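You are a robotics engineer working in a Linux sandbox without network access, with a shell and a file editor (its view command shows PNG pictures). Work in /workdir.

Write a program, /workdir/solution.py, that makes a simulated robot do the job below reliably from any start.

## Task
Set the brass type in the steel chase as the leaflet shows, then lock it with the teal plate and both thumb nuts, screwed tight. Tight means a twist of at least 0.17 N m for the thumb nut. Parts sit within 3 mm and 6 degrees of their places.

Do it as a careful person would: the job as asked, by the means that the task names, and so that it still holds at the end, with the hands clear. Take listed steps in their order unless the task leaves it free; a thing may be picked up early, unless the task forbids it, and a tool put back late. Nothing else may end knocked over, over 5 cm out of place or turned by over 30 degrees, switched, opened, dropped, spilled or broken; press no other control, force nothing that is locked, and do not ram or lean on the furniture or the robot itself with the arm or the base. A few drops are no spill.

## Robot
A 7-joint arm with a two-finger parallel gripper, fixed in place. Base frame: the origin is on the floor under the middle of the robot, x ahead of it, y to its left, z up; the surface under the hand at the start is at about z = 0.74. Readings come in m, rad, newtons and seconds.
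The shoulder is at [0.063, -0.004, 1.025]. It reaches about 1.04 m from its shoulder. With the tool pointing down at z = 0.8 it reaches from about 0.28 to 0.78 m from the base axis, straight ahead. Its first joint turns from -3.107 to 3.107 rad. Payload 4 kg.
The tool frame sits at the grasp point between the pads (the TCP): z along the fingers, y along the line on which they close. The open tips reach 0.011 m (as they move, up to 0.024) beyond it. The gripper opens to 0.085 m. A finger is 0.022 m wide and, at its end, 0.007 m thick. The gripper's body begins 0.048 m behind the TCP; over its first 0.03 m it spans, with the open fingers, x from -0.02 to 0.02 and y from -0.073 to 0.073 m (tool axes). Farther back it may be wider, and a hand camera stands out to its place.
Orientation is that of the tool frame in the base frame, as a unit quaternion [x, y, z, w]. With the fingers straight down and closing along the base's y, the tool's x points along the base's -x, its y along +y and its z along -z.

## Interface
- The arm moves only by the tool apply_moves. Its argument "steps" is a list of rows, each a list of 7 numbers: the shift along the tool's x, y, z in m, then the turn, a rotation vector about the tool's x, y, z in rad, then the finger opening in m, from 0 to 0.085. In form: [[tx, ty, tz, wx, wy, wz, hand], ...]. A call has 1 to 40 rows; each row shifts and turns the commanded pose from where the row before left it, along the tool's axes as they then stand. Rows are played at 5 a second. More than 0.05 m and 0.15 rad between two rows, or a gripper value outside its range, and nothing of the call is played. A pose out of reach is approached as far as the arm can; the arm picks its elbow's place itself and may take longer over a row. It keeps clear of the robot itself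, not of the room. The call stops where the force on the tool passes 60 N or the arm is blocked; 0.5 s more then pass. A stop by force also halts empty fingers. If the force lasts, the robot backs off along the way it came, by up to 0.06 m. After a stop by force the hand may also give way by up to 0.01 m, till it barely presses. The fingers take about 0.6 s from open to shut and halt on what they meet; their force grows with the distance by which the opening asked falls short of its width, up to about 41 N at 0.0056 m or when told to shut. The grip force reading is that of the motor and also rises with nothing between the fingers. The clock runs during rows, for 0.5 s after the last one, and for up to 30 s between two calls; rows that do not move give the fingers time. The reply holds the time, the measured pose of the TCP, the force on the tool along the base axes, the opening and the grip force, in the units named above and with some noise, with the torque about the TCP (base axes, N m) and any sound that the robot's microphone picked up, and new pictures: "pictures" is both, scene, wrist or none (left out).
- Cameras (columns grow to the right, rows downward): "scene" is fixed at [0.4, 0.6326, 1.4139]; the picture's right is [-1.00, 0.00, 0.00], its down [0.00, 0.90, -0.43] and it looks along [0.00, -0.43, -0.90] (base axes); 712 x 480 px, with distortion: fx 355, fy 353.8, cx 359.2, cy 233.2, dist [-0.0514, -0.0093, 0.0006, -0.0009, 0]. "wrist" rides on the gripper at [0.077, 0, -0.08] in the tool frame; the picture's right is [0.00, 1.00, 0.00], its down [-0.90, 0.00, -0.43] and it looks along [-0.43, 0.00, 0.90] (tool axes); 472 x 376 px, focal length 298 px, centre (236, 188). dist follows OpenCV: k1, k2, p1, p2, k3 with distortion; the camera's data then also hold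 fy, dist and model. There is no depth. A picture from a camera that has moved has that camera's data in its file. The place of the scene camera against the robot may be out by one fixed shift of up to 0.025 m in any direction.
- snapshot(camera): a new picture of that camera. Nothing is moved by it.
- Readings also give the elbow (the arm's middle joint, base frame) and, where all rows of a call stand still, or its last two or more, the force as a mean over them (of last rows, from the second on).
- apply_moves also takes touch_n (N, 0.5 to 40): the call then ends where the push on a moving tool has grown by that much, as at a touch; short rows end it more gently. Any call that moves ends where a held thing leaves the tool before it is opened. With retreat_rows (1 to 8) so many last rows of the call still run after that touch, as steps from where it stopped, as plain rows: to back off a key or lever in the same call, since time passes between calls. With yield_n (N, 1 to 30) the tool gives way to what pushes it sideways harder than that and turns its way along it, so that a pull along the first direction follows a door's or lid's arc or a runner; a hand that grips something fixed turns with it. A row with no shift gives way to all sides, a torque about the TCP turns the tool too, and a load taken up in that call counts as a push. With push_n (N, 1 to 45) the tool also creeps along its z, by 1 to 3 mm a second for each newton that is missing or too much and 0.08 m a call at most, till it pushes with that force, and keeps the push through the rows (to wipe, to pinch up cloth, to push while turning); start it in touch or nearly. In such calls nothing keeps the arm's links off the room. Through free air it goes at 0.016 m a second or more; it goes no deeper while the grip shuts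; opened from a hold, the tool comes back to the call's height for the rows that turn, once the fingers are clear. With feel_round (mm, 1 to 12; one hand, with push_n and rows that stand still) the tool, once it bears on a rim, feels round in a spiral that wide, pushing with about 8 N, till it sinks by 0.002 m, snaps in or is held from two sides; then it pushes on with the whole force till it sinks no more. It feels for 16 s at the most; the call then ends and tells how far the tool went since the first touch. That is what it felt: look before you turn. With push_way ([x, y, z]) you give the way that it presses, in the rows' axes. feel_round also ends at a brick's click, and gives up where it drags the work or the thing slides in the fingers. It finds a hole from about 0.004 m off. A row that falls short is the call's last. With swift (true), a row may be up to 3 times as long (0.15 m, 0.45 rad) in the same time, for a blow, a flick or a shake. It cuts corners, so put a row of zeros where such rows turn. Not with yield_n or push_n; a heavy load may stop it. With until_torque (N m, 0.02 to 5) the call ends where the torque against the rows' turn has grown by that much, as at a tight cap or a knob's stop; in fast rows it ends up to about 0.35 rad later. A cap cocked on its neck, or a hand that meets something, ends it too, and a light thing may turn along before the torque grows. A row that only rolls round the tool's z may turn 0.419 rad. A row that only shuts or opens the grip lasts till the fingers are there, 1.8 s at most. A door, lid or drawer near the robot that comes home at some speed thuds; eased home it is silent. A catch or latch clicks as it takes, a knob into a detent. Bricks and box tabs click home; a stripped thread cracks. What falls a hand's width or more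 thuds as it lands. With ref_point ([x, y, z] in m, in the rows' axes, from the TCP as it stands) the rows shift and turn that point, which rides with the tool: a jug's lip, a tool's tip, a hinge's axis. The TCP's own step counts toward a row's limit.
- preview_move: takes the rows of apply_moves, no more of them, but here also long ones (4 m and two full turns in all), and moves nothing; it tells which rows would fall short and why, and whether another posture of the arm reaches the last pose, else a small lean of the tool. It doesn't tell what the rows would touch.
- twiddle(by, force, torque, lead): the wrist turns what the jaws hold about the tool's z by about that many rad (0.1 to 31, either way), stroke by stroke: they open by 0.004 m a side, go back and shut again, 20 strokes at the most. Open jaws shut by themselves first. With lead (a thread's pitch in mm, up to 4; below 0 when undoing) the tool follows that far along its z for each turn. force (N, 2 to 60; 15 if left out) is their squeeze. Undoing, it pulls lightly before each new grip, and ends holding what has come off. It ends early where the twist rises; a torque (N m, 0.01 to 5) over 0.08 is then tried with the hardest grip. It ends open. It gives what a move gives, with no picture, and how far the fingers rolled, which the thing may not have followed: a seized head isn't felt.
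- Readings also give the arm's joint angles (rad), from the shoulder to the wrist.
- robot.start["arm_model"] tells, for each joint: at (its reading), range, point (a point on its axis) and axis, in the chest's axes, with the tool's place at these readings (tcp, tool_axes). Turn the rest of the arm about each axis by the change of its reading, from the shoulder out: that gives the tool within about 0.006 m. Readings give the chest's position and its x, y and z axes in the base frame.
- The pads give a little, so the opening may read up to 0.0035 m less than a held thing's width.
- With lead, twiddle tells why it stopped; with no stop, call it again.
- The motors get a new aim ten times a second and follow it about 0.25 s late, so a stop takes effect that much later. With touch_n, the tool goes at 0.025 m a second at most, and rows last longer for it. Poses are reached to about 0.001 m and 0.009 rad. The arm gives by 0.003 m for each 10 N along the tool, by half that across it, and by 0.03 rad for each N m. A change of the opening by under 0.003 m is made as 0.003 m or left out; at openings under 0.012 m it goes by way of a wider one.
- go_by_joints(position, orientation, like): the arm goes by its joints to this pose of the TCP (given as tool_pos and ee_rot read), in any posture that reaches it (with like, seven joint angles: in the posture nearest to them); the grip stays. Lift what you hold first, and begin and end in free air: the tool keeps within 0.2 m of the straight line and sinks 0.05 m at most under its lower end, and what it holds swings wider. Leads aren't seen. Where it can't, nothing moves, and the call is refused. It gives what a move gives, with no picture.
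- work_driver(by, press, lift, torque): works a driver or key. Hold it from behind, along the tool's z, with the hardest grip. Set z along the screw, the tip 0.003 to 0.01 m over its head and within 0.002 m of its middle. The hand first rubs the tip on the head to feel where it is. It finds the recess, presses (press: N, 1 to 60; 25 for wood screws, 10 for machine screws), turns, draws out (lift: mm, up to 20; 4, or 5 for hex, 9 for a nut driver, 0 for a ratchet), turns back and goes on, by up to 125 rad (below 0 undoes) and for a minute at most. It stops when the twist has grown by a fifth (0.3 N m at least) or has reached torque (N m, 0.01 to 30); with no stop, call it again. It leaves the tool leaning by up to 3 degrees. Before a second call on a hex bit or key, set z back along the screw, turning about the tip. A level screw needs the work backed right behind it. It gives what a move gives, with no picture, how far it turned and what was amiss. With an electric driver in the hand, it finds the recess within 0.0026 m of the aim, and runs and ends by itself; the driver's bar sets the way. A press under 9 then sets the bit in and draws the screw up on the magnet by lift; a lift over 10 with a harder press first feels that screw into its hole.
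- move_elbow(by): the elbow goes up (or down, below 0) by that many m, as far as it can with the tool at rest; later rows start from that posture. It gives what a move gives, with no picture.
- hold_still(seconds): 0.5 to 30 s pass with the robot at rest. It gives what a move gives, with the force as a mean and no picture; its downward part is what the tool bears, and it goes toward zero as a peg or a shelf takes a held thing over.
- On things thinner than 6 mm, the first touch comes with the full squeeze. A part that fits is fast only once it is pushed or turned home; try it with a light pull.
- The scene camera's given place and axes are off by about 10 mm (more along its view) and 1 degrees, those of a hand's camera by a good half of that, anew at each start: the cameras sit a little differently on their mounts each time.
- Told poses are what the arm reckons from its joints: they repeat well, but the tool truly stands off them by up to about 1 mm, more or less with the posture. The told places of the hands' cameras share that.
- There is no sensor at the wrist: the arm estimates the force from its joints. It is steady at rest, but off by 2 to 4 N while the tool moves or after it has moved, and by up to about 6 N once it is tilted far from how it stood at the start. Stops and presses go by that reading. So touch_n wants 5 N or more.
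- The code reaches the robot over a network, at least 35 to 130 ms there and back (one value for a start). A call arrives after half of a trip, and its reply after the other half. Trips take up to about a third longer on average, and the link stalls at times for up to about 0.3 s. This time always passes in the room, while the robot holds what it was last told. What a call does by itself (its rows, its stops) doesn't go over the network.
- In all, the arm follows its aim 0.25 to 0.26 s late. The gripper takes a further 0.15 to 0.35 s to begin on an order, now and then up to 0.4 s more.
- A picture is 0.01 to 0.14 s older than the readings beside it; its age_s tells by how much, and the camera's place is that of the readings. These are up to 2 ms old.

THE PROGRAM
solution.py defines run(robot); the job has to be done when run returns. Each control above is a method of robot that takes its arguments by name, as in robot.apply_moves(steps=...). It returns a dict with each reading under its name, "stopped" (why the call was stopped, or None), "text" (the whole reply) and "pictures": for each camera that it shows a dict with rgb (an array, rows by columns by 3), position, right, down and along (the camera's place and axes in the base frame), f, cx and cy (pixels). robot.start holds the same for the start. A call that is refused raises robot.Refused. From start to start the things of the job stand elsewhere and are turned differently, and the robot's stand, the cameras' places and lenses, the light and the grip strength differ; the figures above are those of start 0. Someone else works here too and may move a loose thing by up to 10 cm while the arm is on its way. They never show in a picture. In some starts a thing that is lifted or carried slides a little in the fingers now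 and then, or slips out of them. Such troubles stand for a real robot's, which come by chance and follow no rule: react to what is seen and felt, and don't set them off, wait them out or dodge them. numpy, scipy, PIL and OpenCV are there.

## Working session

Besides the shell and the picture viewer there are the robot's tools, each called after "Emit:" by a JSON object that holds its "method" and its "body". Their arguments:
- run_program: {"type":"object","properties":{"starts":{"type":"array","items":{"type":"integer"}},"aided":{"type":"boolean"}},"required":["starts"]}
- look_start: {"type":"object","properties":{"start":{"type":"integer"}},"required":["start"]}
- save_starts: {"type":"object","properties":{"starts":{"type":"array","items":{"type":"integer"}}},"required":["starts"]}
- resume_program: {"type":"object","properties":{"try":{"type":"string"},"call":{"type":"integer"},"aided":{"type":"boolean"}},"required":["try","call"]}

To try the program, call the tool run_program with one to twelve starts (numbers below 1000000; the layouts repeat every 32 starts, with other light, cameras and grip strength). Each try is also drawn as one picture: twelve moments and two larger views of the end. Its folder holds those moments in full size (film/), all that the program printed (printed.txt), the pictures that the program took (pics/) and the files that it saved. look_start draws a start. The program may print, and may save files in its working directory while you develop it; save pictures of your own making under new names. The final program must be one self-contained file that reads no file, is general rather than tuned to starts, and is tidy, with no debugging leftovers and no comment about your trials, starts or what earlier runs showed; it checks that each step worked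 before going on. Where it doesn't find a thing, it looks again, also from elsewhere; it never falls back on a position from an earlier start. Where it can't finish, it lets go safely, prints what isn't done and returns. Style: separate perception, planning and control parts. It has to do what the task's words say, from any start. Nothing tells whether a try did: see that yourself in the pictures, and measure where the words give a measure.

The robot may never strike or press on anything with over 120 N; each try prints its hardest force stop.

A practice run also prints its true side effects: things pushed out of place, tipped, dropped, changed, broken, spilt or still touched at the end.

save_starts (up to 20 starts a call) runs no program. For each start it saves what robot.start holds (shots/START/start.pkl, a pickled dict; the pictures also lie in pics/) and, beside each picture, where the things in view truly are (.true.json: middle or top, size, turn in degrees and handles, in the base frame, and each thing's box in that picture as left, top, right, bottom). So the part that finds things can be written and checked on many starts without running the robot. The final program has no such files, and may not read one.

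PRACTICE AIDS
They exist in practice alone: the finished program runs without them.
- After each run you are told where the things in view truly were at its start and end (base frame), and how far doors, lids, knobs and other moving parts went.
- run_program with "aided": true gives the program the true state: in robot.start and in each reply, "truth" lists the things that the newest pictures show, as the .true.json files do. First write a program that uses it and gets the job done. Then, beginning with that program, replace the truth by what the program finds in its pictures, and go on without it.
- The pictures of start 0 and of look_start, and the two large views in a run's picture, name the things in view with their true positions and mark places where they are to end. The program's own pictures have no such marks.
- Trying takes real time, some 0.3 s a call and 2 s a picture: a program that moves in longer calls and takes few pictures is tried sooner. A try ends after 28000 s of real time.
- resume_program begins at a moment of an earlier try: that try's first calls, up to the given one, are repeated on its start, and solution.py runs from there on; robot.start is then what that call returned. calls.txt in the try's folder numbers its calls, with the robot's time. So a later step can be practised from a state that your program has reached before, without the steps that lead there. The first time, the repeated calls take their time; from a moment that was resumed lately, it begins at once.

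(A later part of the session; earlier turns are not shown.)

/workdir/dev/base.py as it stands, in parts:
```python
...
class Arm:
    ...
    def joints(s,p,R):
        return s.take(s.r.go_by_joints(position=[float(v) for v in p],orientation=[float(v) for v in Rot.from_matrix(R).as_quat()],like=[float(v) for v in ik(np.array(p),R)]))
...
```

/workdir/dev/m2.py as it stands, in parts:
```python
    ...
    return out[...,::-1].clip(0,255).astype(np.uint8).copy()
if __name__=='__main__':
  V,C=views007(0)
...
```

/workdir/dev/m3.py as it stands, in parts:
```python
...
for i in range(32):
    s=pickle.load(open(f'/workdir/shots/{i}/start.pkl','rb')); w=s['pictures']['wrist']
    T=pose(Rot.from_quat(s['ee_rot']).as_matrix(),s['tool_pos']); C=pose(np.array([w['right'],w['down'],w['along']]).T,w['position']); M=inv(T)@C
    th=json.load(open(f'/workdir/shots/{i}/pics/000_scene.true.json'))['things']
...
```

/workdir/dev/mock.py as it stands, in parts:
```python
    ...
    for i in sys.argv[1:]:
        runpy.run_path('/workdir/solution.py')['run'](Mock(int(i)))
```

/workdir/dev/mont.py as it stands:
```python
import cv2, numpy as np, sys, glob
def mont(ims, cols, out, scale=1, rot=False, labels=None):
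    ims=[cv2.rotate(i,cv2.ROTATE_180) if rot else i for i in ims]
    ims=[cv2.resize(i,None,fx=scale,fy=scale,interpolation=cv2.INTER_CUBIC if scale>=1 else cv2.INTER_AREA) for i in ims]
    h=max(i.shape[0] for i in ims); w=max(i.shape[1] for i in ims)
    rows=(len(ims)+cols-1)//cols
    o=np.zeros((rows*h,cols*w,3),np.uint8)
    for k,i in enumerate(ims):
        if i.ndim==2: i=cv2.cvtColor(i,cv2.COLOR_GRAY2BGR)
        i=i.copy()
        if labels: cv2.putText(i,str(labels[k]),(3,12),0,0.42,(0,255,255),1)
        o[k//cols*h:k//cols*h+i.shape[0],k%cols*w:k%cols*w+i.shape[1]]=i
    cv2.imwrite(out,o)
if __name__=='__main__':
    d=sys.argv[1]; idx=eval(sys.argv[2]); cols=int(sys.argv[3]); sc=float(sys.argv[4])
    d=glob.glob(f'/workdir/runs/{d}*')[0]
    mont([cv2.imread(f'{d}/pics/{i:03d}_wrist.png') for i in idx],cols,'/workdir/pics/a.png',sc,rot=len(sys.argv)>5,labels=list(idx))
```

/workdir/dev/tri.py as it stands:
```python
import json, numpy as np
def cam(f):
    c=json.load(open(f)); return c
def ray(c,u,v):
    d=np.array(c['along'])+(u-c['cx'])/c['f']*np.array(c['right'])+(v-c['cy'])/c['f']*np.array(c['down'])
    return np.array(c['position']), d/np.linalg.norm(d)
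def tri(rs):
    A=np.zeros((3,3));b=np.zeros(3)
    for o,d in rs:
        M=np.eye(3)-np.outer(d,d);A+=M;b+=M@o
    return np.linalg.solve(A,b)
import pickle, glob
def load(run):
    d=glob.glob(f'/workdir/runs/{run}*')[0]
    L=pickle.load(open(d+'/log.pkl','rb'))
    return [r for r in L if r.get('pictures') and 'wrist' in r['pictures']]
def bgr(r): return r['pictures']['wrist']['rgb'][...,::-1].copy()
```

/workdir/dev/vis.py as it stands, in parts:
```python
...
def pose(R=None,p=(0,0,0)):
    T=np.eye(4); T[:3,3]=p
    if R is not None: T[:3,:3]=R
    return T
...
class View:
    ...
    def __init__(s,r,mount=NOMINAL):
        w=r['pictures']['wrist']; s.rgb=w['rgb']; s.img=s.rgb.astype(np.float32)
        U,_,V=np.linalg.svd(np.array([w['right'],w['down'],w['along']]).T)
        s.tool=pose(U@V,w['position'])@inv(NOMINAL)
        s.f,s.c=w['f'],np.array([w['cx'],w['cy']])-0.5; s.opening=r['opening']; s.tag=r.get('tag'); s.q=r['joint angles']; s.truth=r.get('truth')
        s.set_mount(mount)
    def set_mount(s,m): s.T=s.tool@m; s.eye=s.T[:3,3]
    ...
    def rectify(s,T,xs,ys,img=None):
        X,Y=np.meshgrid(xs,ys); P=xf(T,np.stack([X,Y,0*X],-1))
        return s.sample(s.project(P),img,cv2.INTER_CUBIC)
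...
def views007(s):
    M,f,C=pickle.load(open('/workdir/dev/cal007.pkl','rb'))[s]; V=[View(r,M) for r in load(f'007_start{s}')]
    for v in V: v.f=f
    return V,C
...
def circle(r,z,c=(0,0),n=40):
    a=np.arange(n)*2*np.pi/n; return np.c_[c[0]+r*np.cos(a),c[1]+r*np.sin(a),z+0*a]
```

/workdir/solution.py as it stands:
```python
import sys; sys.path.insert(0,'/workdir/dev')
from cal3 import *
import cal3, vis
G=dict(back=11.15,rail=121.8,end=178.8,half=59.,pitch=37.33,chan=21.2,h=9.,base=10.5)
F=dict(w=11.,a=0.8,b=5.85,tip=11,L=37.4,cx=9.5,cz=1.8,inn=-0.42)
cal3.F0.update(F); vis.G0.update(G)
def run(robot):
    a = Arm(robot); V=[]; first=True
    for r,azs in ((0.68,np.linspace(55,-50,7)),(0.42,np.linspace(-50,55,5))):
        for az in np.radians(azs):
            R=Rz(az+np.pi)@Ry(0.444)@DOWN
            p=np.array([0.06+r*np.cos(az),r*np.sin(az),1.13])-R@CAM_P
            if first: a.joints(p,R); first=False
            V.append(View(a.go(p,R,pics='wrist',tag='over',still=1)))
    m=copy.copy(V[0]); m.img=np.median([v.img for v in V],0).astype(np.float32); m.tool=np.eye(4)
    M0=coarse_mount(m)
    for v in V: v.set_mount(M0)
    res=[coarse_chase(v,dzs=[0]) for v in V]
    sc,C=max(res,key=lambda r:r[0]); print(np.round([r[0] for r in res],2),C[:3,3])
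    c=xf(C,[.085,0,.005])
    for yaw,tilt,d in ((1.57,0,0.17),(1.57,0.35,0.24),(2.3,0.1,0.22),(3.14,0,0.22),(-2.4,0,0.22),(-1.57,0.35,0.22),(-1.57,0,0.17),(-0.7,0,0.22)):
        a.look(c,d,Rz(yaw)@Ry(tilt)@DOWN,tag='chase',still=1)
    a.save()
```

View /workdir/pics/a.png

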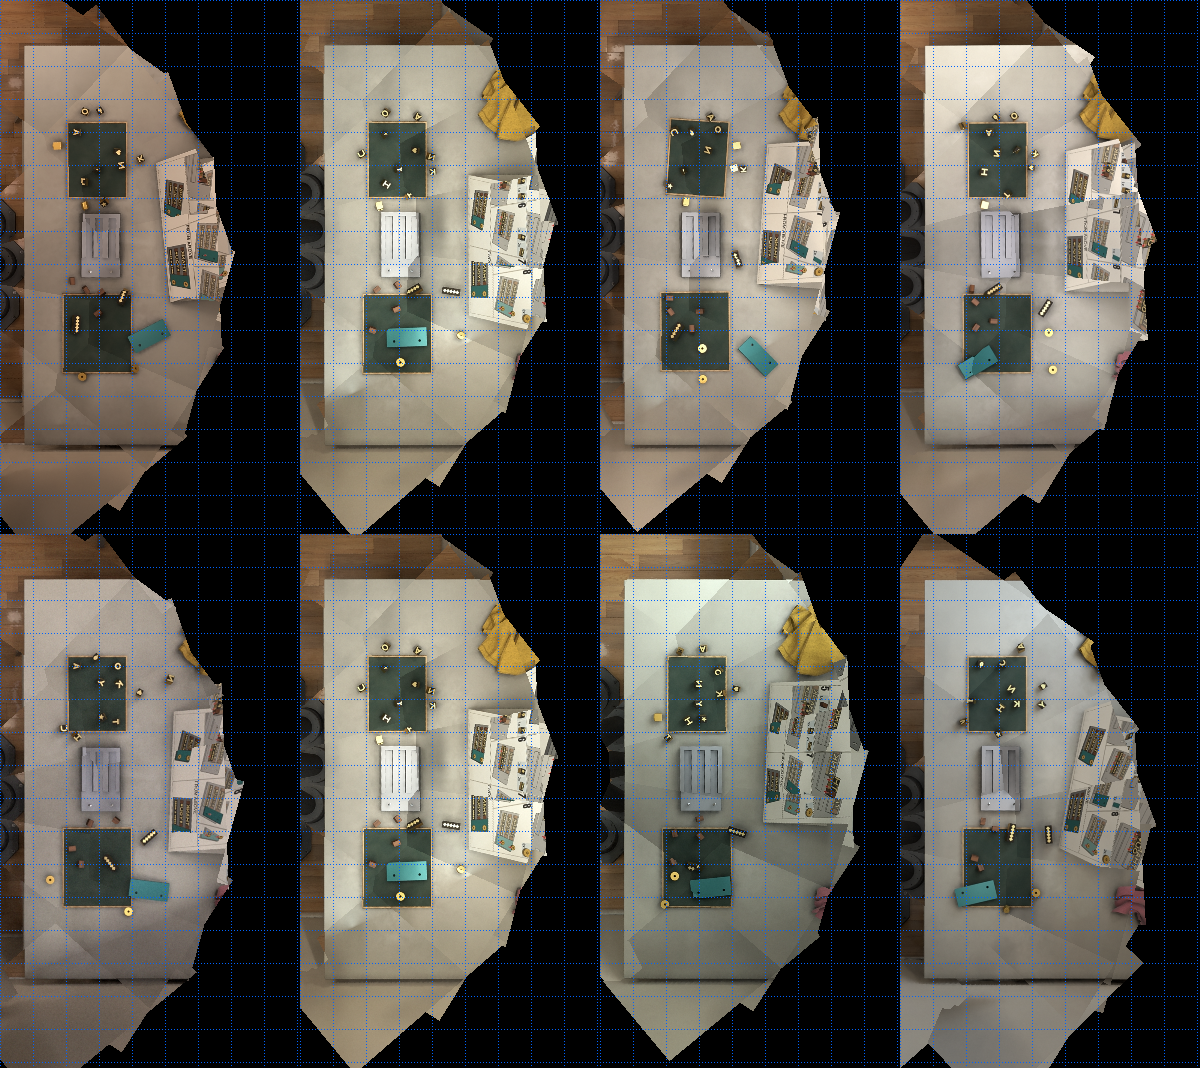

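```bash
cd /workdir/dev; sed -i "s#d=glob.glob(f'/workdir/runs/{run}\*')\[0\]#d=sorted(glob.glob(f'/workdir/runs/{run}*'),key=len)[0]#" tri.py; cat > m5.py <<'E'
from vis import *
M,f,C=pickle.load(open('cal008.pkl','rb'))[0]
A=[View(r,M) for r in load('008_start0')]
V,_=views007(0); B=[v for v in V if isinstance(v.tag,dict)]
ims=[]
for grp in (A,B):
    m=grp[1]; m.img=np.percentile([v.img for v in grp],70,axis=0).astype(np.float32); m.tool=np.eye(4); m.set_mount(M); m.f=f
    T=pose(np.array([[0,1,0],[0,0,1],[1,0,0]]).T,(.009,0,0)); ys=np.arange(0,.08,.0002); zs=np.arange(.03,-.07,-.0002)
    im=(m.rectify(T,ys,zs)[...,::-1].clip(0,255)/255)**.6*255; im=im.astype(np.uint8).copy()
    im[::50,::3]=im[::3,::50]=(255,100,0); ims.append(im); print(m.opening)
mont(ims,2,'/workdir/pics/a.png')
E
python3 m5.py
```

```text
0.0851
0.0598
```

View /workdir/pics/a.png

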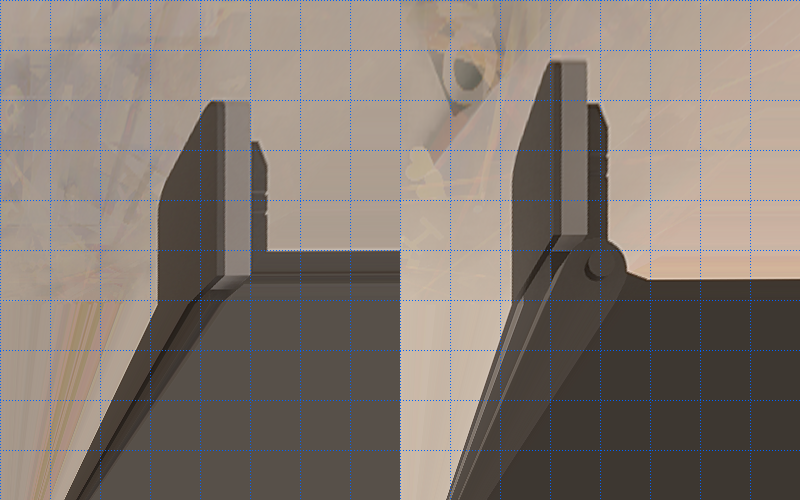

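```bash
mkdir -p /workdir/src; cd /workdir/src; cat > a_geometry.py <<'E'
"""Set the brass type in the chase, lay the plate against it and screw both nuts tight.

Parts of this file: geometry and shapes, perception, planning, control, the job.
Lengths are in metres; poses are 4 x 4 matrices in the robot's base frame.
"""
import copy
import itertools

import cv2
import numpy as np
from scipy.spatial import cKDTree
from scipy.spatial.transform import Rotation

# =============================================================================
# Geometry
# =============================================================================

MM = 1e-3
UP = np.array([0.0, 0.0, 1.0])


def turn(vector):
    return Rotation.from_rotvec(vector).as_matrix()


def turn_vector(R):
    return Rotation.from_matrix(R).as_rotvec()


def rot_x(a):
    c, s = np.cos(a), np.sin(a)
    return np.array([[1, 0, 0], [0, c, -s], [0, s, c]])


def rot_y(a):
    c, s = np.cos(a), np.sin(a)
    return np.array([[c, 0, s], [0, 1, 0], [-s, 0, c]])


def rot_z(a):
    c, s = np.cos(a), np.sin(a)
    return np.array([[c, -s, 0], [s, c, 0], [0, 0, 1]])


def wrap(angle):
    return (angle + np.pi) % (2 * np.pi) - np.pi


def pose(R=None, p=(0, 0, 0)):
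    T = np.eye(4)
    T[:3, 3] = p
    if R is not None:
        T[:3, :3] = R
    return T


def shift(x=0.0, y=0.0, z=0.0):
    return pose(p=(x, y, z))


def nudge(step):
    """The pose of a shift and a rotation vector."""
    return pose(turn(step[3:6]), step[:3])


def inverse(T):
    return pose(T[:3, :3].T, -T[:3, :3].T @ T[:3, 3])


def carry(T, points):
    return np.asarray(points) @ T[:3, :3].T + T[:3, 3]


def heading(T):
    return np.arctan2(T[1, 0], T[0, 0])


def box(low, high, T=np.eye(4)):
    """A box as the pose of its middle and its half sizes."""
    low, high = np.array(low, float), np.array(high, float)
    return T @ pose(p=(low + high) / 2), abs(high - low) / 2


CORNERS = np.array(list(itertools.product((-1, 1), repeat=3)), float)


def hidden(points, eye, boxes):
    """Which points lie behind one of the boxes, seen from eye."""
    out = np.zeros(len(points), bool)
    for T, half in boxes:
        start = (points - T[:3, 3]) @ T[:3, :3]
        way = (eye - T[:3, 3]) @ T[:3, :3] - start
        way = np.where(abs(way) < 1e-12, 1e-12, way)
        a, b = (3e-5 - half - start) / way, (half - 3e-5 - start) / way
        out |= np.maximum(np.minimum(a, b).max(1), 0) < np.minimum(np.maximum(a, b).min(1), 1)
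    return out


def along_lines(lines, step):
    """Points on the lines, clear of their ends, with their directions and line numbers."""
    points, ways, numbers = [], [], []
    for k, (a, b) in enumerate(np.array(lines, float)):
        length = np.linalg.norm(b - a)
        margin = min(MM, length / 4)
        n = max(1, round((length - 2 * margin) / step))
        t = (margin + (np.arange(n) + 0.5) / n * (length - 2 * margin)) / length
        points.append(a + t[:, None] * (b - a))
        ways.append(np.tile((b - a) / length, (n, 1)))
        numbers += [k] * n
    return np.vstack(points), np.vstack(ways), np.array(numbers)


def loop_lines(loop, z):
    return [((*loop[i - 1], z), (*loop[i], z)) for i in range(len(loop))]


# =============================================================================
# Shapes: the robot
# =============================================================================

DOWN = np.diag([-1.0, 1.0, -1.0])
SHOULDER = np.array([0.06, 0.0, 1.0248])
UPPER_ARM, FOREARM, HAND = 0.4207, 0.3144, 0.3095
WIDE_OPEN = 0.085
CAMERA_MOUNT = pose(np.array([[0, 1, 0], [-0.9029, 0, -0.4298], [-0.4298, 0, 0.9029]]).T, (0.0769, 0, -0.0795))
PAD_HALF, PAD_LENGTH = 0.011, 0.0374


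def tip_reach(opening):
    """How far the finger tips stand beyond the TCP."""
    return 0.024 - 0.05715 + np.sqrt(0.05715 ** 2 - (opening / 2 - 0.0062) ** 2)


def finger_boxes(opening, T=np.eye(4), margin=0.0):
    """Both fingers: pad, the rib behind it and the links above."""
    tip, m, boxes = tip_reach(opening), margin, []
    for s in (-1, 1):
        y = opening / 2
        boxes += [box((-PAD_HALF - m, s * (y - m / 3), tip - 0.04), (PAD_HALF + m, s * (y + 0.0075 + m), tip + m), T),
                  box((-0.008 - m, s * (y + 0.004), tip - 0.04), (0.008 + m, s * (y + 0.012 + m), tip - 0.007 + m), T),
                  box((-0.019 - m, s * (y - m / 3), tip - 0.09), (0.019 + m, s * (y + 0.032 + m), tip - 0.031 + m), T)]
    return boxes


def finger_lines(opening):
    """The edges of the pads that the wrist camera sees."""
    tip, lines = tip_reach(opening), []
    top, w = tip - PAD_LENGTH, PAD_HALF
    for s in (-1, 1):
        face, front, inner, outer = [s * (opening / 2 + d * MM) for d in (-0.42, 0, 0.8, 5.85)]
        lines += [((w, inner, top), (w, inner, tip - 0.004)), ((w, outer, top), (w, outer, tip - 0.004)),
                  ((w, inner, top), (w, outer, top)), ((-w, face, top), (-w, face, tip - 0.004)),
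                  ((-0.007, face, tip), (0.007, face, tip)),
                  ((0.0095, front, tip - 0.0018), (0.0095, outer, tip - 0.0018))]
    return lines


def joint_angles(T):
    """The joints for this tool pose with the elbow up, or None where it is out of reach."""
    wrist = T[:3, 3] - HAND * T[:3, 2] - SHOULDER
    d = np.linalg.norm(wrist)
    if not UPPER_ARM - FOREARM < d < UPPER_ARM + FOREARM:
        return None
    elbow = np.pi - np.arccos((UPPER_ARM ** 2 + FOREARM ** 2 - d * d) / (2 * UPPER_ARM * FOREARM))
    lift = np.arccos(wrist[2] / d) - np.arccos((UPPER_ARM ** 2 + d * d - FOREARM ** 2) / (2 * UPPER_ARM * d))
    pan = np.arctan2(wrist[1], wrist[0])
    M = (rot_z(pan) @ rot_y(lift + elbow)).T @ T[:3, :3] @ np.diag([-1.0, -1.0, 1.0])
    return np.array([pan, lift, 0, elbow, -np.arctan2(M[1, 2], M[0, 2]), np.arccos(np.clip(M[2, 2], -1, 1)),
                     -np.arctan2(M[2, 1], -M[2, 0])])


def reachable(T):
    """Whether the arm takes this pose with every joint well inside its range."""
    q = joint_angles(T)
    return q is not None and 0.35 < q[3] < 2.45 and 0.25 < q[5] < 1.95 and abs(q[4]) < 1.9 and abs(q[6]) < 2.8


# =============================================================================
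# Shapes: the chase (x along the channels from their closed end, z up from their floor)
# =============================================================================

TABLE_Z = 0.74
CHASE_BACK, RAIL_END, CHASE_END, CHASE_HALF = 0.01115, 0.1218, 0.1788, 0.059
ROW_PITCH, CHANNEL, RAIL_HEIGHT, CHASE_BASE = 0.03733, 0.0212, 0.009, 0.012
CHASE_MIDDLE = ((CHASE_END - CHASE_BACK) / 2, 0, 0)
STUD_X, STUD_Y, STUD_RADIUS, STUD_HEIGHT = 0.1611, 0.0367, 0.003, 0.018


def chase_shape():
    """The chase's edges and the boxes that it is made of."""
    ys = [-CHASE_HALF] + [k * ROW_PITCH + s * CHANNEL / 2 for k in (-1, 0, 1) for s in (-1, 1)] + [CHASE_HALF]
    top = [(-CHASE_BACK, ys[0])]
    for i in range(0, 8, 2):
        top += [(0, ys[i - 1]), (0, ys[i])] if i else []
        top += [(RAIL_END, ys[i]), (RAIL_END, ys[i + 1])]
    top += [(-CHASE_BACK, ys[-1])]
    apron = [(RAIL_END, ys[0]), (CHASE_END, ys[0]), (CHASE_END, ys[-1]), (RAIL_END, ys[-1])]
    lines = loop_lines(top, RAIL_HEIGHT) + loop_lines(top, 0)[2:-1] + loop_lines(apron, 0)[1:]
    boxes = [((-CHASE_BACK, ys[0], -CHASE_BASE), (CHASE_END, ys[-1], 0)),
             ((-CHASE_BACK, ys[0], -MM), (0, ys[-1], RAIL_HEIGHT))]
    boxes += [((-MM, ys[i], -MM), (RAIL_END, ys[i + 1], RAIL_HEIGHT)) for i in range(0, 8, 2)]
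    return lines, boxes


CHASE_LINES, CHASE_BLOCKS = chase_shape()
CHASE_EDGES = along_lines(CHASE_LINES, 3 * MM)


def chase_boxes(chase):
    return [box(low, high, chase) for low, high in CHASE_BLOCKS]
E
cat > c_camera.py <<'E'


# =============================================================================
# Perception: pictures and edges
# =============================================================================

class Camera:
    """Where the wrist camera really sits on the tool, its lens, and how the table looks in it."""

    def __init__(self, picture):
        self.mount = CAMERA_MOUNT
        self.focal = picture["f"]
        self.centre = np.array([picture["cx"], picture["cy"]]) - 0.5
        self.table_colour = None


class View:
    """One wrist picture and the tool pose that it was taken from."""

    def __init__(self, reply, camera):
        picture = reply["pictures"]["wrist"]
        u, _, v = np.linalg.svd(np.array([picture["right"], picture["down"], picture["along"]]).T)
        self.tool = pose(u @ v, picture["position"]) @ inverse(CAMERA_MOUNT)
        self.opening = reply["opening"]
        self.rgb = picture["rgb"].astype(np.float32)
        self.light = (255 * (self.rgb / 255) ** 1.8).astype(np.float32)
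        self.camera = camera
        self.mount_at(camera.mount)

    def mount_at(self, mount):
        self.T = self.tool @ mount
        self.eye = self.T[:3, 3]

    def project(self, points):
        c = (points - self.eye) @ self.T[:3, :3]
        return c[..., :2] / np.maximum(c[..., 2:], 1e-3) * self.camera.focal + self.camera.centre

    def rays(self, pixels):
        xy = (np.asarray(pixels, float) - self.camera.centre) / self.camera.focal
        return np.concatenate([xy, np.ones(xy.shape[:-1] + (1,))], -1) @ self.T[:3, :3].T

    def on_level(self, pixels, z):
        rays = self.rays(pixels)
        return self.eye + rays * ((z - self.eye[2]) / rays[..., 2:])

    def inside(self, pixels, margin=3):
        rows, columns = self.rgb.shape[:2]
        u, v = pixels[..., 0], pixels[..., 1]
        return (u > margin) & (u < columns - 1 - margin) & (v > margin) & (v < rows - 1 - margin)

    def fingers(self, margin=1.5 * MM):
        return finger_boxes(self.opening, self.tool, margin)

    def sees(self, point, margin=15):
        point = np.asarray(point)
        return bool(self.inside(self.project(point), margin)) and not hidden(point[None], self.eye, self.fingers())[0]


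def sample(image, pixels, smooth=cv2.INTER_LINEAR, border=cv2.BORDER_REPLICATE):
    """The image at a two-dimensional array of pixel places."""
    return cv2.remap(image, pixels.astype(np.float32, copy=False), None, smooth, borderMode=border)


def find_edges(view, points, ways, numbers, covers, reach):
    """Search the picture across model edges, up to reach pixels to each side.

    Returns the points used, where the edges were found, their normals and their weights.
    """
    pixels = view.project(points)
    used = np.nonzero(view.inside(pixels) & ~hidden(points, view.eye, covers))[0]
    if len(used) < 3:
        return used[:0], np.zeros((0, 2)), np.zeros((0, 2)), np.zeros(0)
    pixels, numbers = pixels[used], numbers[used]
    along = view.project(points[used] + 1e-4 * ways[used]) - pixels
    along /= np.linalg.norm(along, axis=1, keepdims=True) + 1e-12
    across = np.c_[-along[:, 1], along[:, 0]]

    a, b = cKDTree(pixels).query_pairs(5, output_type="ndarray").T
    gap = abs(((pixels[a] - pixels[b]) * across[a]).sum(1))
    close = (numbers[a] != numbers[b]) & (abs((along[a] * along[b]).sum(1)) > 0.9) & (gap > 0.3) & (gap < 3)
    alone = np.ones(len(used))
    alone[a[close]] = alone[b[close]] = 0.05

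    steps = np.arange(-reach - 1.5, reach + 1.51, 0.5)
    line = pixels[:, None] + steps[None, :, None] * across[:, None]
    profile = sum(sample(view.rgb, line + j * along[:, None], cv2.INTER_CUBIC) for j in (-1.2, 0, 1.2)) / 3
    slope = np.linalg.norm(profile[:, 3:] - profile[:, :-3], axis=2) / 1.5
    places = (steps[3:] + steps[:-3]) / 2
    peaks = (slope[:, 1:-1] >= slope[:, :-2]) & (slope[:, 1:-1] > slope[:, 2:])
    best = (np.sqrt(slope[:, 1:-1]) * peaks * np.exp(-(places[1:-1] / reach) ** 2)).argmax(1) + 1
    row = np.arange(len(best))
    before, peak, after = slope[row, best - 1], slope[row, best], slope[row, best + 1]
    offset = places[best] + 0.25 * (before - after) / np.minimum(before - 2 * peak + after, -1e-6)
    weight = peaks[row, best - 1] * peak ** 2 / (peak ** 2 + 25) * alone
    return used, pixels + np.clip(offset, -reach, reach)[:, None] * across, across, weight


def edge_misses(view, points, found):
    used, pixels, across, _ = found
    return ((view.project(points[used]) - pixels) * across).sum(1)


def robust_step(misses, x, weights, stiffness, reach):
    """One Gauss-Newton step on misses(x) that discounts outliers; stiffness draws x to zero."""
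    r = misses(x)
    J = np.array([(misses(x + d) - r) / 1e-5 for d in np.eye(len(x)) * 1e-5]).T
    step = np.zeros(len(x))
    for _ in range(6):
        w = weights / (1 + ((r + J @ step) / (reach / 5)) ** 2)
        step = -np.linalg.solve(J.T @ (J * w[:, None]) + np.diag(stiffness), J.T @ (w * r) + stiffness * x)
    return x + step


def fit_edges(views, T, edges, blocks, covers=(), reaches=(4, 3, 2, 2), slack=(0.01,) * 3 + (0.2,) * 3):
    """Move a shape until its edges lie on those in the pictures.

    Returns its pose and the share of its edges that were found. slack is the expected size of
    the correction along and about each of the shape's axes.
    """
    points, ways, numbers = edges
    x = np.zeros(6)
    for reach in reaches:
        now = T @ nudge(x)
        boxes = [box(low, high, now) for low, high in blocks] + list(covers)
        found = [find_edges(v, carry(now, points), ways @ now[:3, :3].T, numbers, boxes + v.fingers(), reach)
                 for v in views]
        weights = np.concatenate([f[3] for f in found])
        if weights.sum() < 8:
            return T, 0.0

        def misses(step):
            moved = carry(T @ nudge(step), points)
            return np.concatenate([edge_misses(v, moved, f) for v, f in zip(views, found)])

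        x = robust_step(misses, x, weights, 1 / np.square(slack), reach)
    return T @ nudge(x), float(np.mean((abs(misses(x)) < 0.7) & (weights > 0.02)))


# =============================================================================
# Perception: the chase, and the camera's own place
# =============================================================================

def finger_view(views):
    """What all the pictures have in common, namely the fingers, as a view in the tool's frame."""
    view = copy.copy(views[0])
    view.rgb = np.median([v.rgb for v in views], 0).astype(np.float32)
    view.tool = np.eye(4)
    view.mount_at(CAMERA_MOUNT)
    return view


def rough_mount(views):
    """The camera's place on the tool, from where the fingers show."""
    view = finger_view(views)
    points, ways, _ = along_lines(finger_lines(view.opening), 2 * MM)
    grey = cv2.GaussianBlur(np.log(view.rgb.mean(2) + 10), (0, 0), 1.5)
    slopes = np.dstack([cv2.Sobel(grey, cv2.CV_32F, k, 1 - k) for k in (1, 0)])
    along = view.project(points + 1e-4 * ways) - view.project(points)
    along /= np.linalg.norm(along, axis=1, keepdims=True)
    best = np.zeros(3)
    for span, step in ((24, 1.5), (2, 0.5)):
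        a = np.arange(-span, span + 0.01, step) * MM
        shifts = best + np.stack(np.meshgrid(a, a[abs(a) <= 0.012], a), -1).reshape(-1, 3)
        pixels = view.project(points[None] - shifts[:, None])
        slope = sample(slopes, pixels)
        strength = abs(slope[..., 0] * along[:, 1] - slope[..., 1] * along[:, 0])
        best = shifts[(strength / (strength + 0.3) * view.inside(pixels)).sum(1).argmax()]
    return pose(p=best) @ CAMERA_MOUNT


def rough_chase(view):
    """Match the outline of the rails against a view from above. Returns a score and the pose."""
    cell = 1.5 * MM
    middle = view.on_level(view.camera.centre, TABLE_Z + CHASE_BASE + RAIL_HEIGHT)
    xs = np.arange(-170, 171) * cell
    grid = np.stack([*np.meshgrid(xs, xs), np.zeros((len(xs), len(xs)))], -1)
    logs = cv2.GaussianBlur(np.log(view.rgb + 10), (0, 0), 0.7)

    def slopes(T):
        pixels = view.project(carry(T, grid))
        plan = cv2.GaussianBlur(sample(logs, pixels), (0, 0), 0.6)
        return [cv2.Sobel(plan, cv2.CV_32F, k, 1 - k) * view.inside(pixels)[..., None] for k in (1, 0)]

    outline = [(a, b) for a, b in CHASE_LINES if a[2] > 0 or CHASE_END in (a[0], b[0])]
    points, ways, _ = along_lines(outline, cell)
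    lengthwise = abs(ways[:, 0]) > 0.5
    cells = np.round(points / cell).astype(int) + (12, 50, 0)
    stencil = np.zeros((2, 101, 141), np.float32)
    stencil[lengthwise.astype(int), cells[:, 1], cells[:, 0]] = np.where(lengthwise, 1, 1.5)

    gx, gy = [g.sum(2) for g in slopes(pose(p=middle))]
    size = np.hypot(gx, gy)
    degrees = np.degrees(np.arctan2(gy, gx)).round().astype(int) % 90
    votes = np.bincount(degrees.ravel(), (size / (size + 1) * (size > 0.4)).ravel(), 90)
    votes = sum(np.roll(votes, k) * (3 - abs(k)) for k in range(-2, 3))
    peaks = [a for a in np.argsort(-votes) if votes[a] >= max(votes[a - 1], votes[(a + 1) % 90])][:2]

    best = (-1, None)
    for peak, quarter, bit in itertools.product(peaks, range(4), (-1.5, 0, 1.5)):
        T = pose(rot_z(np.radians(peak + 90 * quarter + bit)), middle)
        gx, gy = [np.linalg.norm(g, axis=2) for g in slopes(T)]
        scores = 0
        for a, b, marks in ((gx, gy, stencil[0]), (gy, gx, stencil[1])):
            edge = (np.clip(a - 2 * b, 0, None) / (a + 0.25)).astype(np.float32)
            scores = scores + cv2.matchTemplate(edge - cv2.blur(edge, (9, 9)), marks, cv2.TM_CCORR) / stencil.sum()
        _, score, _, (i, j) = cv2.minMaxLoc(scores)
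        if score > best[0]:
            best = (score, T @ shift(xs[i + 12], xs[j + 50], -RAIL_HEIGHT))
    return best


def calibrate(views, more_views, chase):
    """Fit the camera's mount and lens together with the chase's pose.

    The fingers fix the camera's place on the tool; the chase, seen from all sides, fixes its axes.
    Returns the chase's pose and the share of its edges that were found.
    """
    camera = views[0].camera
    mount, focal = camera.mount, camera.focal
    hand = finger_view(views + more_views)
    finger_edges = along_lines(finger_lines(hand.opening), 0.7 * MM)
    points, ways, numbers = CHASE_EDGES

    def adopt(x):
        camera.mount, camera.focal = mount @ nudge(x[6:12]), focal * (1 + x[12])
        hand.mount_at(camera.mount)
        for view, play in zip(views, x[13:].reshape(-1, 6)):
            view.mount_at(nudge(play) @ camera.mount)
        return chase @ nudge(x[:6])

    def misses(x):
        moved = carry(adopt(x), points)
        return np.concatenate([edge_misses(v, moved, f) for v, f in zip(views, found)]
                              + [edge_misses(hand, finger_edges[0], found[-1])])

    x = np.zeros(13 + 6 * len(views))
    for reach in (8, 8, 6, 5, 4, 3, 3, 2, 2, 2, 2):
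        now = adopt(x)
        found = [find_edges(v, carry(now, points), ways @ now[:3, :3].T, numbers, chase_boxes(now) + v.fingers(), reach)
                 for v in views] + [find_edges(hand, *finger_edges, [], min(reach, 3))]
        weights = np.concatenate([f[3] for f in found])
        slack = [1.0] * 12 + [0.01 if reach == 2 else 1e-6] + ([0.3 * MM] * 3 + [1e-3] * 3) * len(views)
        x = robust_step(misses, x, weights, 1 / np.square(slack), reach)
    share = float(np.mean((abs(misses(x)) < 0.7) & (weights > 0.02)))
    fitted = adopt(x)
    for view in views + more_views:
        view.mount_at(camera.mount)
    return fitted, share
E
cat > /workdir/dev/lib.py <<'E'
"""Load the pieces of src/ into one namespace for offline work."""
import glob, pickle, sys, time, os
sys.path.insert(0,'/workdir/dev')
for _f in sorted(glob.glob('/workdir/src/[a-z]_*.py')): exec(compile(open(_f).read(),_f,'exec'),globals())
from mont import mont
np.set_printoptions(precision=3,suppress=True,linewidth=200)
def replies(run): return pickle.load(open(f'/workdir/runs/{run}/log.pkl','rb'))
def views_of(run,cam=None):
    R=[r for r in replies(run) if r.get('pictures') and 'wrist' in r['pictures']]
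    cam=cam or Camera(R[0]['pictures']['wrist']); V=[]
    for r in R:
        v=View(r,cam); v.tag=r.get('tag'); v.truth=r.get('truth'); V.append(v)
    return V,cam
def crop(v,p,half=0.03,size=200,gain=1):
    p=np.array(p); c=v.project(p); r=half*v.camera.focal/((p-v.eye)@v.T[:3,2]); k=2*r/size
    A=np.array([[k,0,c[0]-r+k/2],[0,k,c[1]-r+k/2]])
    im=cv2.warpAffine(np.clip(v.rgb[...,::-1]*gain,0,255).astype(np.uint8),A,(size,size),flags=cv2.INTER_CUBIC|cv2.WARP_INVERSE_MAP)
    def pen(P,col=(0,255,0)):
        for u in (v.project(P)-A[:,2])/k:
            if abs(u).max()<5000: cv2.circle(im,(int(u[0]*16),int(u[1]*16)),5,col,-1,cv2.LINE_AA,4)
    return im,pen
def mosaic(V,xs,ys,z):
    X,Y=np.meshgrid(xs,ys); P=np.stack([X,Y,0*X+z],-1); best=np.full(X.shape,-1e9); out=np.zeros(X.shape+(3,),np.float32)
    for v in V:
        uv=v.project(P); ok=v.inside(uv)&~hidden(P.reshape(-1,3),v.eye,v.fingers(.004)).reshape(X.shape)
        sc=np.where(ok,-np.hypot(X-v.eye[0],Y-v.eye[1]),-1e10); m=sc>best; best[m]=sc[m]; out[m]=sample(v.rgb,uv)[m]
    return out[...,::-1].clip(0,255).astype(np.uint8).copy()
E
cd /workdir/dev; cat > t1.py <<'E'
from lib import *
for s in (0,1,9,11,15,17,18,27):
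    t=time.time(); V,cam=views_of(f'008_start{s}'); O=[v for v in V if v.tag=='over']; Cv=[v for v in V if v.tag=='chase']
    O4=[O[i] for i in (2,3,4,9,10)]
    cam.mount=rough_mount(O4); m0=cam.mount[:3,3]-CAMERA_MOUNT[:3,3]
    for v in V: v.mount_at(cam.mount)
    sc,C=max((rough_chase(v) for v in O4),key=lambda r:r[0])
    sc2,C2=max((rough_chase(v) for v in Cv[1:2]),key=lambda r:r[0])
    C3,share=calibrate(Cv,O,C2)
    print(s,m0*1000,(cam.mount[:3,3]-CAMERA_MOUNT[:3,3])*1000,round(cam.focal,1),round(sc,2),round(sc2,2),C3[:3,3]*1000,np.degrees(turn_vector(C3[:3,:3]@rot_z(np.pi/2))),round(share,2),round(time.time()-t,1))
E
python3 t1.py
```

```text
0 [-10.   0.  12.] [-9.838  0.416 11.425] 299.3 0.34 0.28 [612.013 152.496 752.141] [ 0.116 -0.007 -0.04 ] 0.9 5.2
1 [-3.   4.5 -0.5] [-3.773  4.101 -1.962] 299.9 0.3 0.27 [661.86  152.575 751.755] [ 0.267  0.091 -0.286] 0.92 5.0
9 [-2.  -1.5 -2. ] [-1.8   -0.982 -3.103] 299.7 0.23 0.21 [612.289  52.731 751.717] [0.028 0.015 0.023] 0.91 5.1
11 [-1.5  2.5 -4.5] [-2.014  0.755 -5.443] 299.2 0.26 0.25 [561.205 102.2   751.216] [0.045 0.226 0.412] 0.86 4.9
15 [ 1.  -0.5 -5.5] [ 0.415  0.993 -7.174] 299.5 0.27 0.24 [611.911 152.583 751.852] [ 0.231  0.08  -0.004] 0.89 4.5
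17 [0.5 2.  6.5] [-0.057  0.609  4.855] 300.2 0.24 0.28 [562.166  52.916 752.029] [0.063 0.074 0.126] 0.89 3.4
18 [-10.5  -6.    7. ] [-10.199  -5.12    6.83 ] 299.8 0.29 0.28 [511.591  52.575 752.61 ] [ 0.117  0.066 -0.134] 0.93 3.3
27 [-1.  6.  0.] [-1.154  5.378 -0.861] 300.0 0.28 0.28 [561.424 252.286 751.39 ] [ 0.029  0.185 -0.031] 0.91 3.3
```

```bash
cd /workdir/src; cat > h_arm.py <<'E'


# =============================================================================
# Control: the arm
# =============================================================================

class Arm:
    """Straight moves, guarded pushes, the grip and the wrist camera."""

    def __init__(self, robot):
        self.robot = robot
        self.camera = Camera(robot.start["pictures"]["wrist"])
        self.aim = WIDE_OPEN
        self.note(robot.start)

    def note(self, reply):
        self.reply = reply
        self.T = pose(Rotation.from_quat(reply["ee_rot"]).as_matrix(), reply["tool_pos"])
        self.opening = reply["opening"]
        self.force = np.array(reply["contact_force"])
        self.joints = np.array(reply["joint angles"])

    def play(self, steps, rest=0, **options):
        """Play steps in the tool's frame. Returns whether all of them ran."""
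        rows = [[*map(float, step), self.aim] for step in steps] + [[0.0] * 6 + [self.aim]] * rest
        for k in range(0, len(rows), 40):
            self.note(self.robot.apply_moves(steps=rows[k:k + 40], **options))
            if self.reply["stopped"] or any("out of reach" in key for key in self.reply):
                return False
        return True

    def follow(self, poses, **options):
        links = [inverse(a) @ b for a, b in zip([self.T] + poses, poses)]
        return self.play([(*T[:3, 3], *turn_vector(T[:3, :3])) for T in links], **options)

    def move(self, *goals, step=0.045, **options):
        """Go through the goals on straight lines."""
        poses = [self.T]
        for goal in goals:
            poses += straight_path(poses[-1], goal, step)
        return self.follow(poses[1:], **options)

    def push(self, vector, step=MM, **options):
        """Shift the commanded pose by a vector in base axes, slowly."""
        n = max(1, int(np.ceil(np.linalg.norm(vector) / step)))
        return self.play([(*(self.T[:3, :3].T @ vector / n), 0, 0, 0)] * n, **options)

    def grip(self, opening, rest=3):
        self.aim = float(np.clip(opening, 0, WIDE_OPEN))
        self.play([], rest=rest)

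    def square_elbow(self):
        """Bring the elbow back over the arm's plane if it has wandered; only in free air."""
        like = joint_angles(self.T)
        if abs(self.joints[2]) > 0.3 and like is not None:
            self.go_by_joints(self.T)

    def go_by_joints(self, T):
        try:
            self.note(self.robot.go_by_joints(position=T[:3, 3].tolist(), like=joint_angles(T).tolist(),
                                              orientation=Rotation.from_matrix(T[:3, :3]).as_quat().tolist()))
        except self.robot.Refused:
            return False
        return True

    def look(self):
        self.play([], rest=1, pictures="wrist")
        return View(self.reply, self.camera)
E
cat > f_paths.py <<'E'


# =============================================================================
# Planning: paths and viewpoints
# =============================================================================

def lean_and_yaw(R):
    """Split a tool orientation into a lean about a level axis and a yaw."""
    axis = np.cross(-UP, R[:, 2])
    size = np.linalg.norm(axis)
    lean = axis / size * np.arctan2(size, -R[2, 2]) if size > 1e-9 else np.zeros(3)
    return lean, heading(turn(-lean) @ R @ DOWN)


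def straight_path(start, goal, step=0.045):
    """Poses on a straight line; the hand yaws the way round that the last joint allows."""
    (lean0, yaw0), (lean1, yaw1) = lean_and_yaw(start[:3, :3]), lean_and_yaw(goal[:3, :3])
    way = goal[:3, 3] - start[:3, 3]
    short = wrap(yaw1 - yaw0)
    for yaw in (short, short - np.copysign(2 * np.pi, short), short):
        angle = np.hypot(yaw, np.linalg.norm(lean1 - lean0))
        n = max(1, int(np.ceil(max(np.linalg.norm(way) / step, angle / 0.13))))
        poses = [pose(turn(lean0 + (lean1 - lean0) * t) @ rot_z(yaw0 + yaw * t) @ DOWN, start[:3, 3] + way * t)
                 for t in np.linspace(0, 1, n + 1)]
        rolls = [q[6] for q in map(joint_angles, poses) if q is not None]
        if np.all(abs(np.diff(rolls)) < np.pi):
            break
    return poses[1:]


def viewpoint(target, distance, yaw, slant=0.0, toward=None):
    """The tool pose whose camera looks at target, slanted from the vertical toward a bearing."""
    upright = rot_z(yaw) @ rot_y(np.arcsin(-CAMERA_MOUNT[0, 2])) @ DOWN
    toward = yaw if toward is None else toward
    R = turn(slant * np.array([np.sin(toward), -np.cos(toward), 0])) @ upright
    eye = np.asarray(target) - distance * R @ CAMERA_MOUNT[:3, 2]
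    return pose(R, eye - R @ CAMERA_MOUNT[:3, 3])
E
cat > /workdir/dev/build.py <<'E'
import glob,sys
s=''.join(open(f).read() for f in sorted(glob.glob('/workdir/src/[a-z]_*.py')))
if len(sys.argv)>1: s+='\n\n'+open('/workdir/dev/hook.py').read()+'\n\n'+''.join(open(f'/workdir/dev/{a}.py').read() for a in sys.argv[1:])
open('/workdir/solution.py','w').write(s); compile(s,'solution.py','exec'); print(len(s.splitlines()),'lines')
E
cat > /workdir/dev/hook.py <<'E'
import pickle, time, traceback
LOG=[]; TAG=[None]
_note=Arm.note
def _n(self,reply):
    reply['tag']=TAG[0]; LOG.append(reply); _note(self,reply)
Arm.note=_n
def save_log(): pickle.dump(LOG,open('log.pkl','wb'))
def say(arm,s=''):
    r=arm.reply; print(s,'#%d'%(len(LOG)-1),'p',np.round(arm.T[:3,3]*1000,1),'F',r['contact_force'],'o %.1f'%(r['opening']*1000),'g',r['finger_force'],(r['stopped'] or '')[:110])
E
cat > /workdir/dev/x_survey.py <<'E'
def run(robot):
    arm=Arm(robot); O=[]
    TAG[0]='over'
    for k,az in enumerate((0.5,0.15,-0.2)):
        T=viewpoint([0.06+.55*np.cos(az),.55*np.sin(az),TABLE_Z],0.39,az+np.pi)
        if k==0: arm.go_by_joints(T)
        else: arm.move(T)
        O.append(arm.look())
    arm.camera.mount=rough_mount(O)
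    for v in O: v.mount_at(arm.camera.mount)
    sc,C=max((rough_chase(v) for v in O),key=lambda r:r[0]); c=carry(C,CHASE_MIDDLE)
    TAG[0]='tall'
    for dy in (-.25,-.08,.08,.25):
        arm.move(viewpoint([c[0]+.2,c[1]+dy,TABLE_Z+.05],0.39,np.pi,0.5,0)); O.append(arm.look())
    arm.square_elbow()
    TAG[0]='chase'; V=[]
    for yaw,slant,d in ((1.57,.44,0.17),(1.57,0.1,0.24),(2.3,0.35,0.22),(3.14,.44,0.22),(-2.4,.44,0.22),(-1.57,0.1,0.22),(-1.57,.44,0.17),(-0.7,.44,0.22)):
        T=viewpoint(c,d,yaw,slant); arm.move(T); V.append(arm.look())
    C,share=calibrate(V,O,rough_chase(V[1])[1]); c=carry(C,CHASE_MIDDLE)
    arm.square_elbow()
    TAG[0]='survey'; err=[]
    for dx,yaw,ys in ((.075,-1.57,np.linspace(.36,-.40,7)),(-.075,1.57,np.linspace(-.36,.40,7))):
        for dy in ys:
            T=viewpoint([c[0]+dx,c[1]+dy,TABLE_Z],0.25,yaw,0.2)
            if not reachable(T): print('far',dx,dy); T=viewpoint([c[0]+dx,c[1]+dy,TABLE_Z],0.25,yaw,0.3,0)
            ok=arm.move(T); v=arm.look(); d=inverse(T)@v.tool; err.append([*d[:3,3]*1000,*turn_vector(d[:3,:3])*1000])
            if not ok: say(arm,'fail')
        arm.square_elbow()
    print(round(sc,2),share.__round__(2),np.abs(err).max(0).round(1))
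    save_log()
E
cat > /workdir/dev/mock2.py <<'E'
import sys, pickle, json, runpy, os
from lib import *
class Mock:
    class Refused(Exception): pass
    def __init__(s,run):
        s.L=[r for r in replies(run)]; s.start=s.L[0]; s.pics=[r for r in s.L[1:] if r.get('pictures')]
        s.T=pose(Rotation.from_quat(s.start['ee_rot']).as_matrix(),s.start['tool_pos']); s.q=s.start['joint angles']
    def rep(s,pic=False):
        d=dict(s.start); d.update(tool_pos=list(s.T[:3,3]),ee_rot=list(Rotation.from_matrix(s.T[:3,:3]).as_quat())); d['joint angles']=list(s.q)
        if pic: d['pictures']=min(s.pics,key=lambda r:np.linalg.norm(np.array(r['pictures']['wrist']['position'])-(s.T@CAMERA_MOUNT)[:3,3]))['pictures']
        return d
    def apply_moves(s,steps,pictures=None,**k):
        for r in steps:
            assert np.linalg.norm(r[:3])<=0.05 and np.linalg.norm(r[3:6])<=0.15,r
            s.T=s.T@nudge(np.array(r[:6])); q=joint_angles(s.T)
            if q is None or abs(q[6])>3.05 or abs(q[5])>2.04 or abs(q[6]-s.q[6])>1: print('BAD',s.T[:3,3],q)
            if q is not None: s.q=q
        return s.rep(pictures)
    def go_by_joints(s,position,orientation,like):
        s.T=pose(Rotation.from_quat(orientation).as_matrix(),position); s.q=like; return s.rep()
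    def __getattr__(s,n): return lambda **k: s.rep()
if __name__=='__main__':
    os.chdir('/tmp')
    for i in sys.argv[1:]: runpy.run_path('/workdir/solution.py')['run'](Mock(i))
E
cd /workdir/dev; python3 build.py x_survey; python3 mock2.py 008_start1 008_start18 008_start27 2>&1 | tail -20
```

```text
606 lines
far 0.075 -0.27333333333333343
far 0.075 -0.4
BAD [ 0.694 -0.367  0.879] None
BAD [ 0.694 -0.367  0.879] None
BAD [ 0.689 -0.363  0.879] None
BAD [ 0.685 -0.36   0.879] None
far -0.075 0.4
BAD [0.554 0.465 0.881] None
BAD [0.544 0.504 0.879] None
BAD [0.544 0.504 0.879] None
0.25 0.92 [ 253.4   95.4  159.3  799.2  340.5 2376.3]
far 0.075 -0.4
0.29 0.93 [ 262.8  129.7  156.6  916.9  374.5 2380.1]
far 0.075 0.36
far -0.075 0.4
BAD [0.465 0.526 0.884] None
BAD [0.454 0.565 0.881] None
BAD [0.444 0.604 0.879] None
BAD [0.444 0.604 0.879] None
0.27 0.91 [ 263.4  113.3  155.1  971.8  378.7 2376. ]
```

```bash
cd /workdir/dev; python3 - <<'E'
s=open('x_survey.py').read()
a=s.index("    for dx,yaw,ys in"); b=s.index("            ok=arm.move(T)")
s=s[:a]+'''    for dx,ys in ((.125,np.linspace(.36,-.38,6)),(0,np.linspace(-.42,.42,7)),(-.125,np.linspace(.36,-.38,6))):
        for dy in ys:
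            p=np.array([c[0]+dx,c[1]+dy,TABLE_Z]); az=np.arctan2(p[1],p[0]-.06)
            for slant in (0,.1,.2,.3,.4):
                T=viewpoint(p,0.25,az+np.pi,slant,az)
                if reachable(T): break
'''+s[b:]
s=s.replace("0.39,np.pi,0.5,0)","0.39,np.pi,0.4,0)")
open('x_survey.py','w').write(s)
E
python3 build.py x_survey; python3 mock2.py 008_start1 008_start18 008_start27 2>&1 | tail -20
```

```text
608 lines
BAD [ 0.353 -0.098  0.86 ] None
BAD [ 0.353 -0.101  0.86 ] None
BAD [ 0.353 -0.103  0.86 ] None
BAD [ 0.353 -0.106  0.86 ] None
BAD [ 0.354 -0.108  0.86 ] None
BAD [ 0.354 -0.111  0.86 ] None
BAD [ 0.354 -0.114  0.86 ] None
BAD [ 0.354 -0.116  0.86 ] None
BAD [ 0.355 -0.119  0.86 ] None
BAD [ 0.355 -0.121  0.86 ] None
BAD [ 0.355 -0.124  0.86 ] None
BAD [ 0.355 -0.126  0.86 ] None
BAD [ 0.355 -0.129  0.86 ] None
BAD [ 0.356 -0.132  0.86 ] None
BAD [ 0.356 -0.134  0.86 ] None
BAD [ 0.356 -0.137  0.86 ] None
BAD [ 0.356 -0.139  0.86 ] [-0.462  1.058  0.     3.107 -3.117  1.858  1.668]
BAD [ 0.359 -0.168  0.86 ] [-0.512  0.827  0.     2.997  3.142  1.527  3.142]
BAD [ 0.359 -0.168  0.86 ] [-0.512  0.827  0.     2.997  3.142  1.527  3.142]
0.27 0.91 [ 179.1  218.9  186.5 1065.3  646.1 1768.9]
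```

```bash
cd /workdir/dev; cat >> ../src/f_paths.py <<'E'


def bearing(point):
    return np.arctan2(point[1] - SHOULDER[1], point[0] - SHOULDER[0])


def level(angle):
    return np.array([np.cos(angle), np.sin(angle), 0.0])


def plan_view(target, distance, slant, toward, joints, is_free):
    """A handy, free tool pose for a look at target, as near to the wished direction as can be."""
    for farther, outward in itertools.product((0, 0.04, 0.08, 0.14), (0, 0.15, 0.3, 0.45, 0.6)):
        lean = slant * level(toward) + outward * level(bearing(target))
        options = []
        for yaw in bearing(target) + np.radians(np.arange(30, 331, 30)):
            T = viewpoint(target, distance + farther, yaw, np.linalg.norm(lean), np.arctan2(lean[1], lean[0]))
            if reachable(T):
                q = joint_angles(T)
                options.append((np.linalg.norm(q - joints) + 2 * (q[3] - 1.5) ** 2 + 3 * (1 + T[2, 2]), T))
        for _, T in sorted(options, key=lambda option: option[0]):
            if is_free(T):
                return T
    return None
E
python3 - <<'E'
s=open('x_survey.py').read()
a=s.index("            for slant in (0,.1"); b=s.index("            ok=arm.move(T)")
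s=s[:a]+'''            T=plan_view(p,0.25,0,0,arm.joints,lambda T:True)
'''+s[b:]
open('x_survey.py','w').write(s)
E
python3 build.py x_survey; python3 mock2.py 008_start1 008_start18 008_start27 008_start17 2>&1 | tail -20
```

```text
630 lines
0.25 0.92 [ 134.1  225.4  198.6  670.9  431.5 2993.7]
BAD [0.568 0.009 1.039] [ 0.034  0.081  0.     2.178  0.579  0.046 -0.601]
0.29 0.93 [ 153.2  144.9  143.  1188.9  448.2 2828.7]
BAD [0.615 0.005 1.039] [ 0.015  0.183  0.     2.052  0.174  0.063 -0.184]
0.27 0.91 [ 180.   163.3  182.8 1128.7  448.7 2717.1]
BAD [0.616 0.012 1.039] [ 0.038  0.186  0.     2.049  0.42   0.069 -0.444]
0.23 0.89 [ 187.3  143.5  156.6 1115.7  446.4 2687.8]
```

```bash
cd /workdir/dev; sed -i 's/arm.move(viewpoint(\[c\[0\]+.2,c\[1\]+dy,TABLE_Z+.05\],0.39,np.pi,0.4,0))/arm.move(plan_view([c[0]+.22,c[1]+dy,TABLE_Z+.08],0.36,0.45,0,arm.joints,lambda T:T[2,3]>1.01))/' x_survey.py; python3 build.py x_survey; python3 mock2.py 008_start1 008_start18 008_start27 008_start17 2>&1 | tail -20
```

```text
630 lines
0.25 0.92 [ 134.1  225.4  198.6  670.9  431.5 2993.7]
0.29 0.93 [ 153.2  144.9  143.  1188.9  448.2 2828.7]
0.27 0.91 [ 180.   163.3  182.8 1128.7  448.7 2717.1]
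0.23 0.89 [ 187.3  143.5  156.6 1115.7  446.4 2687.8]
```

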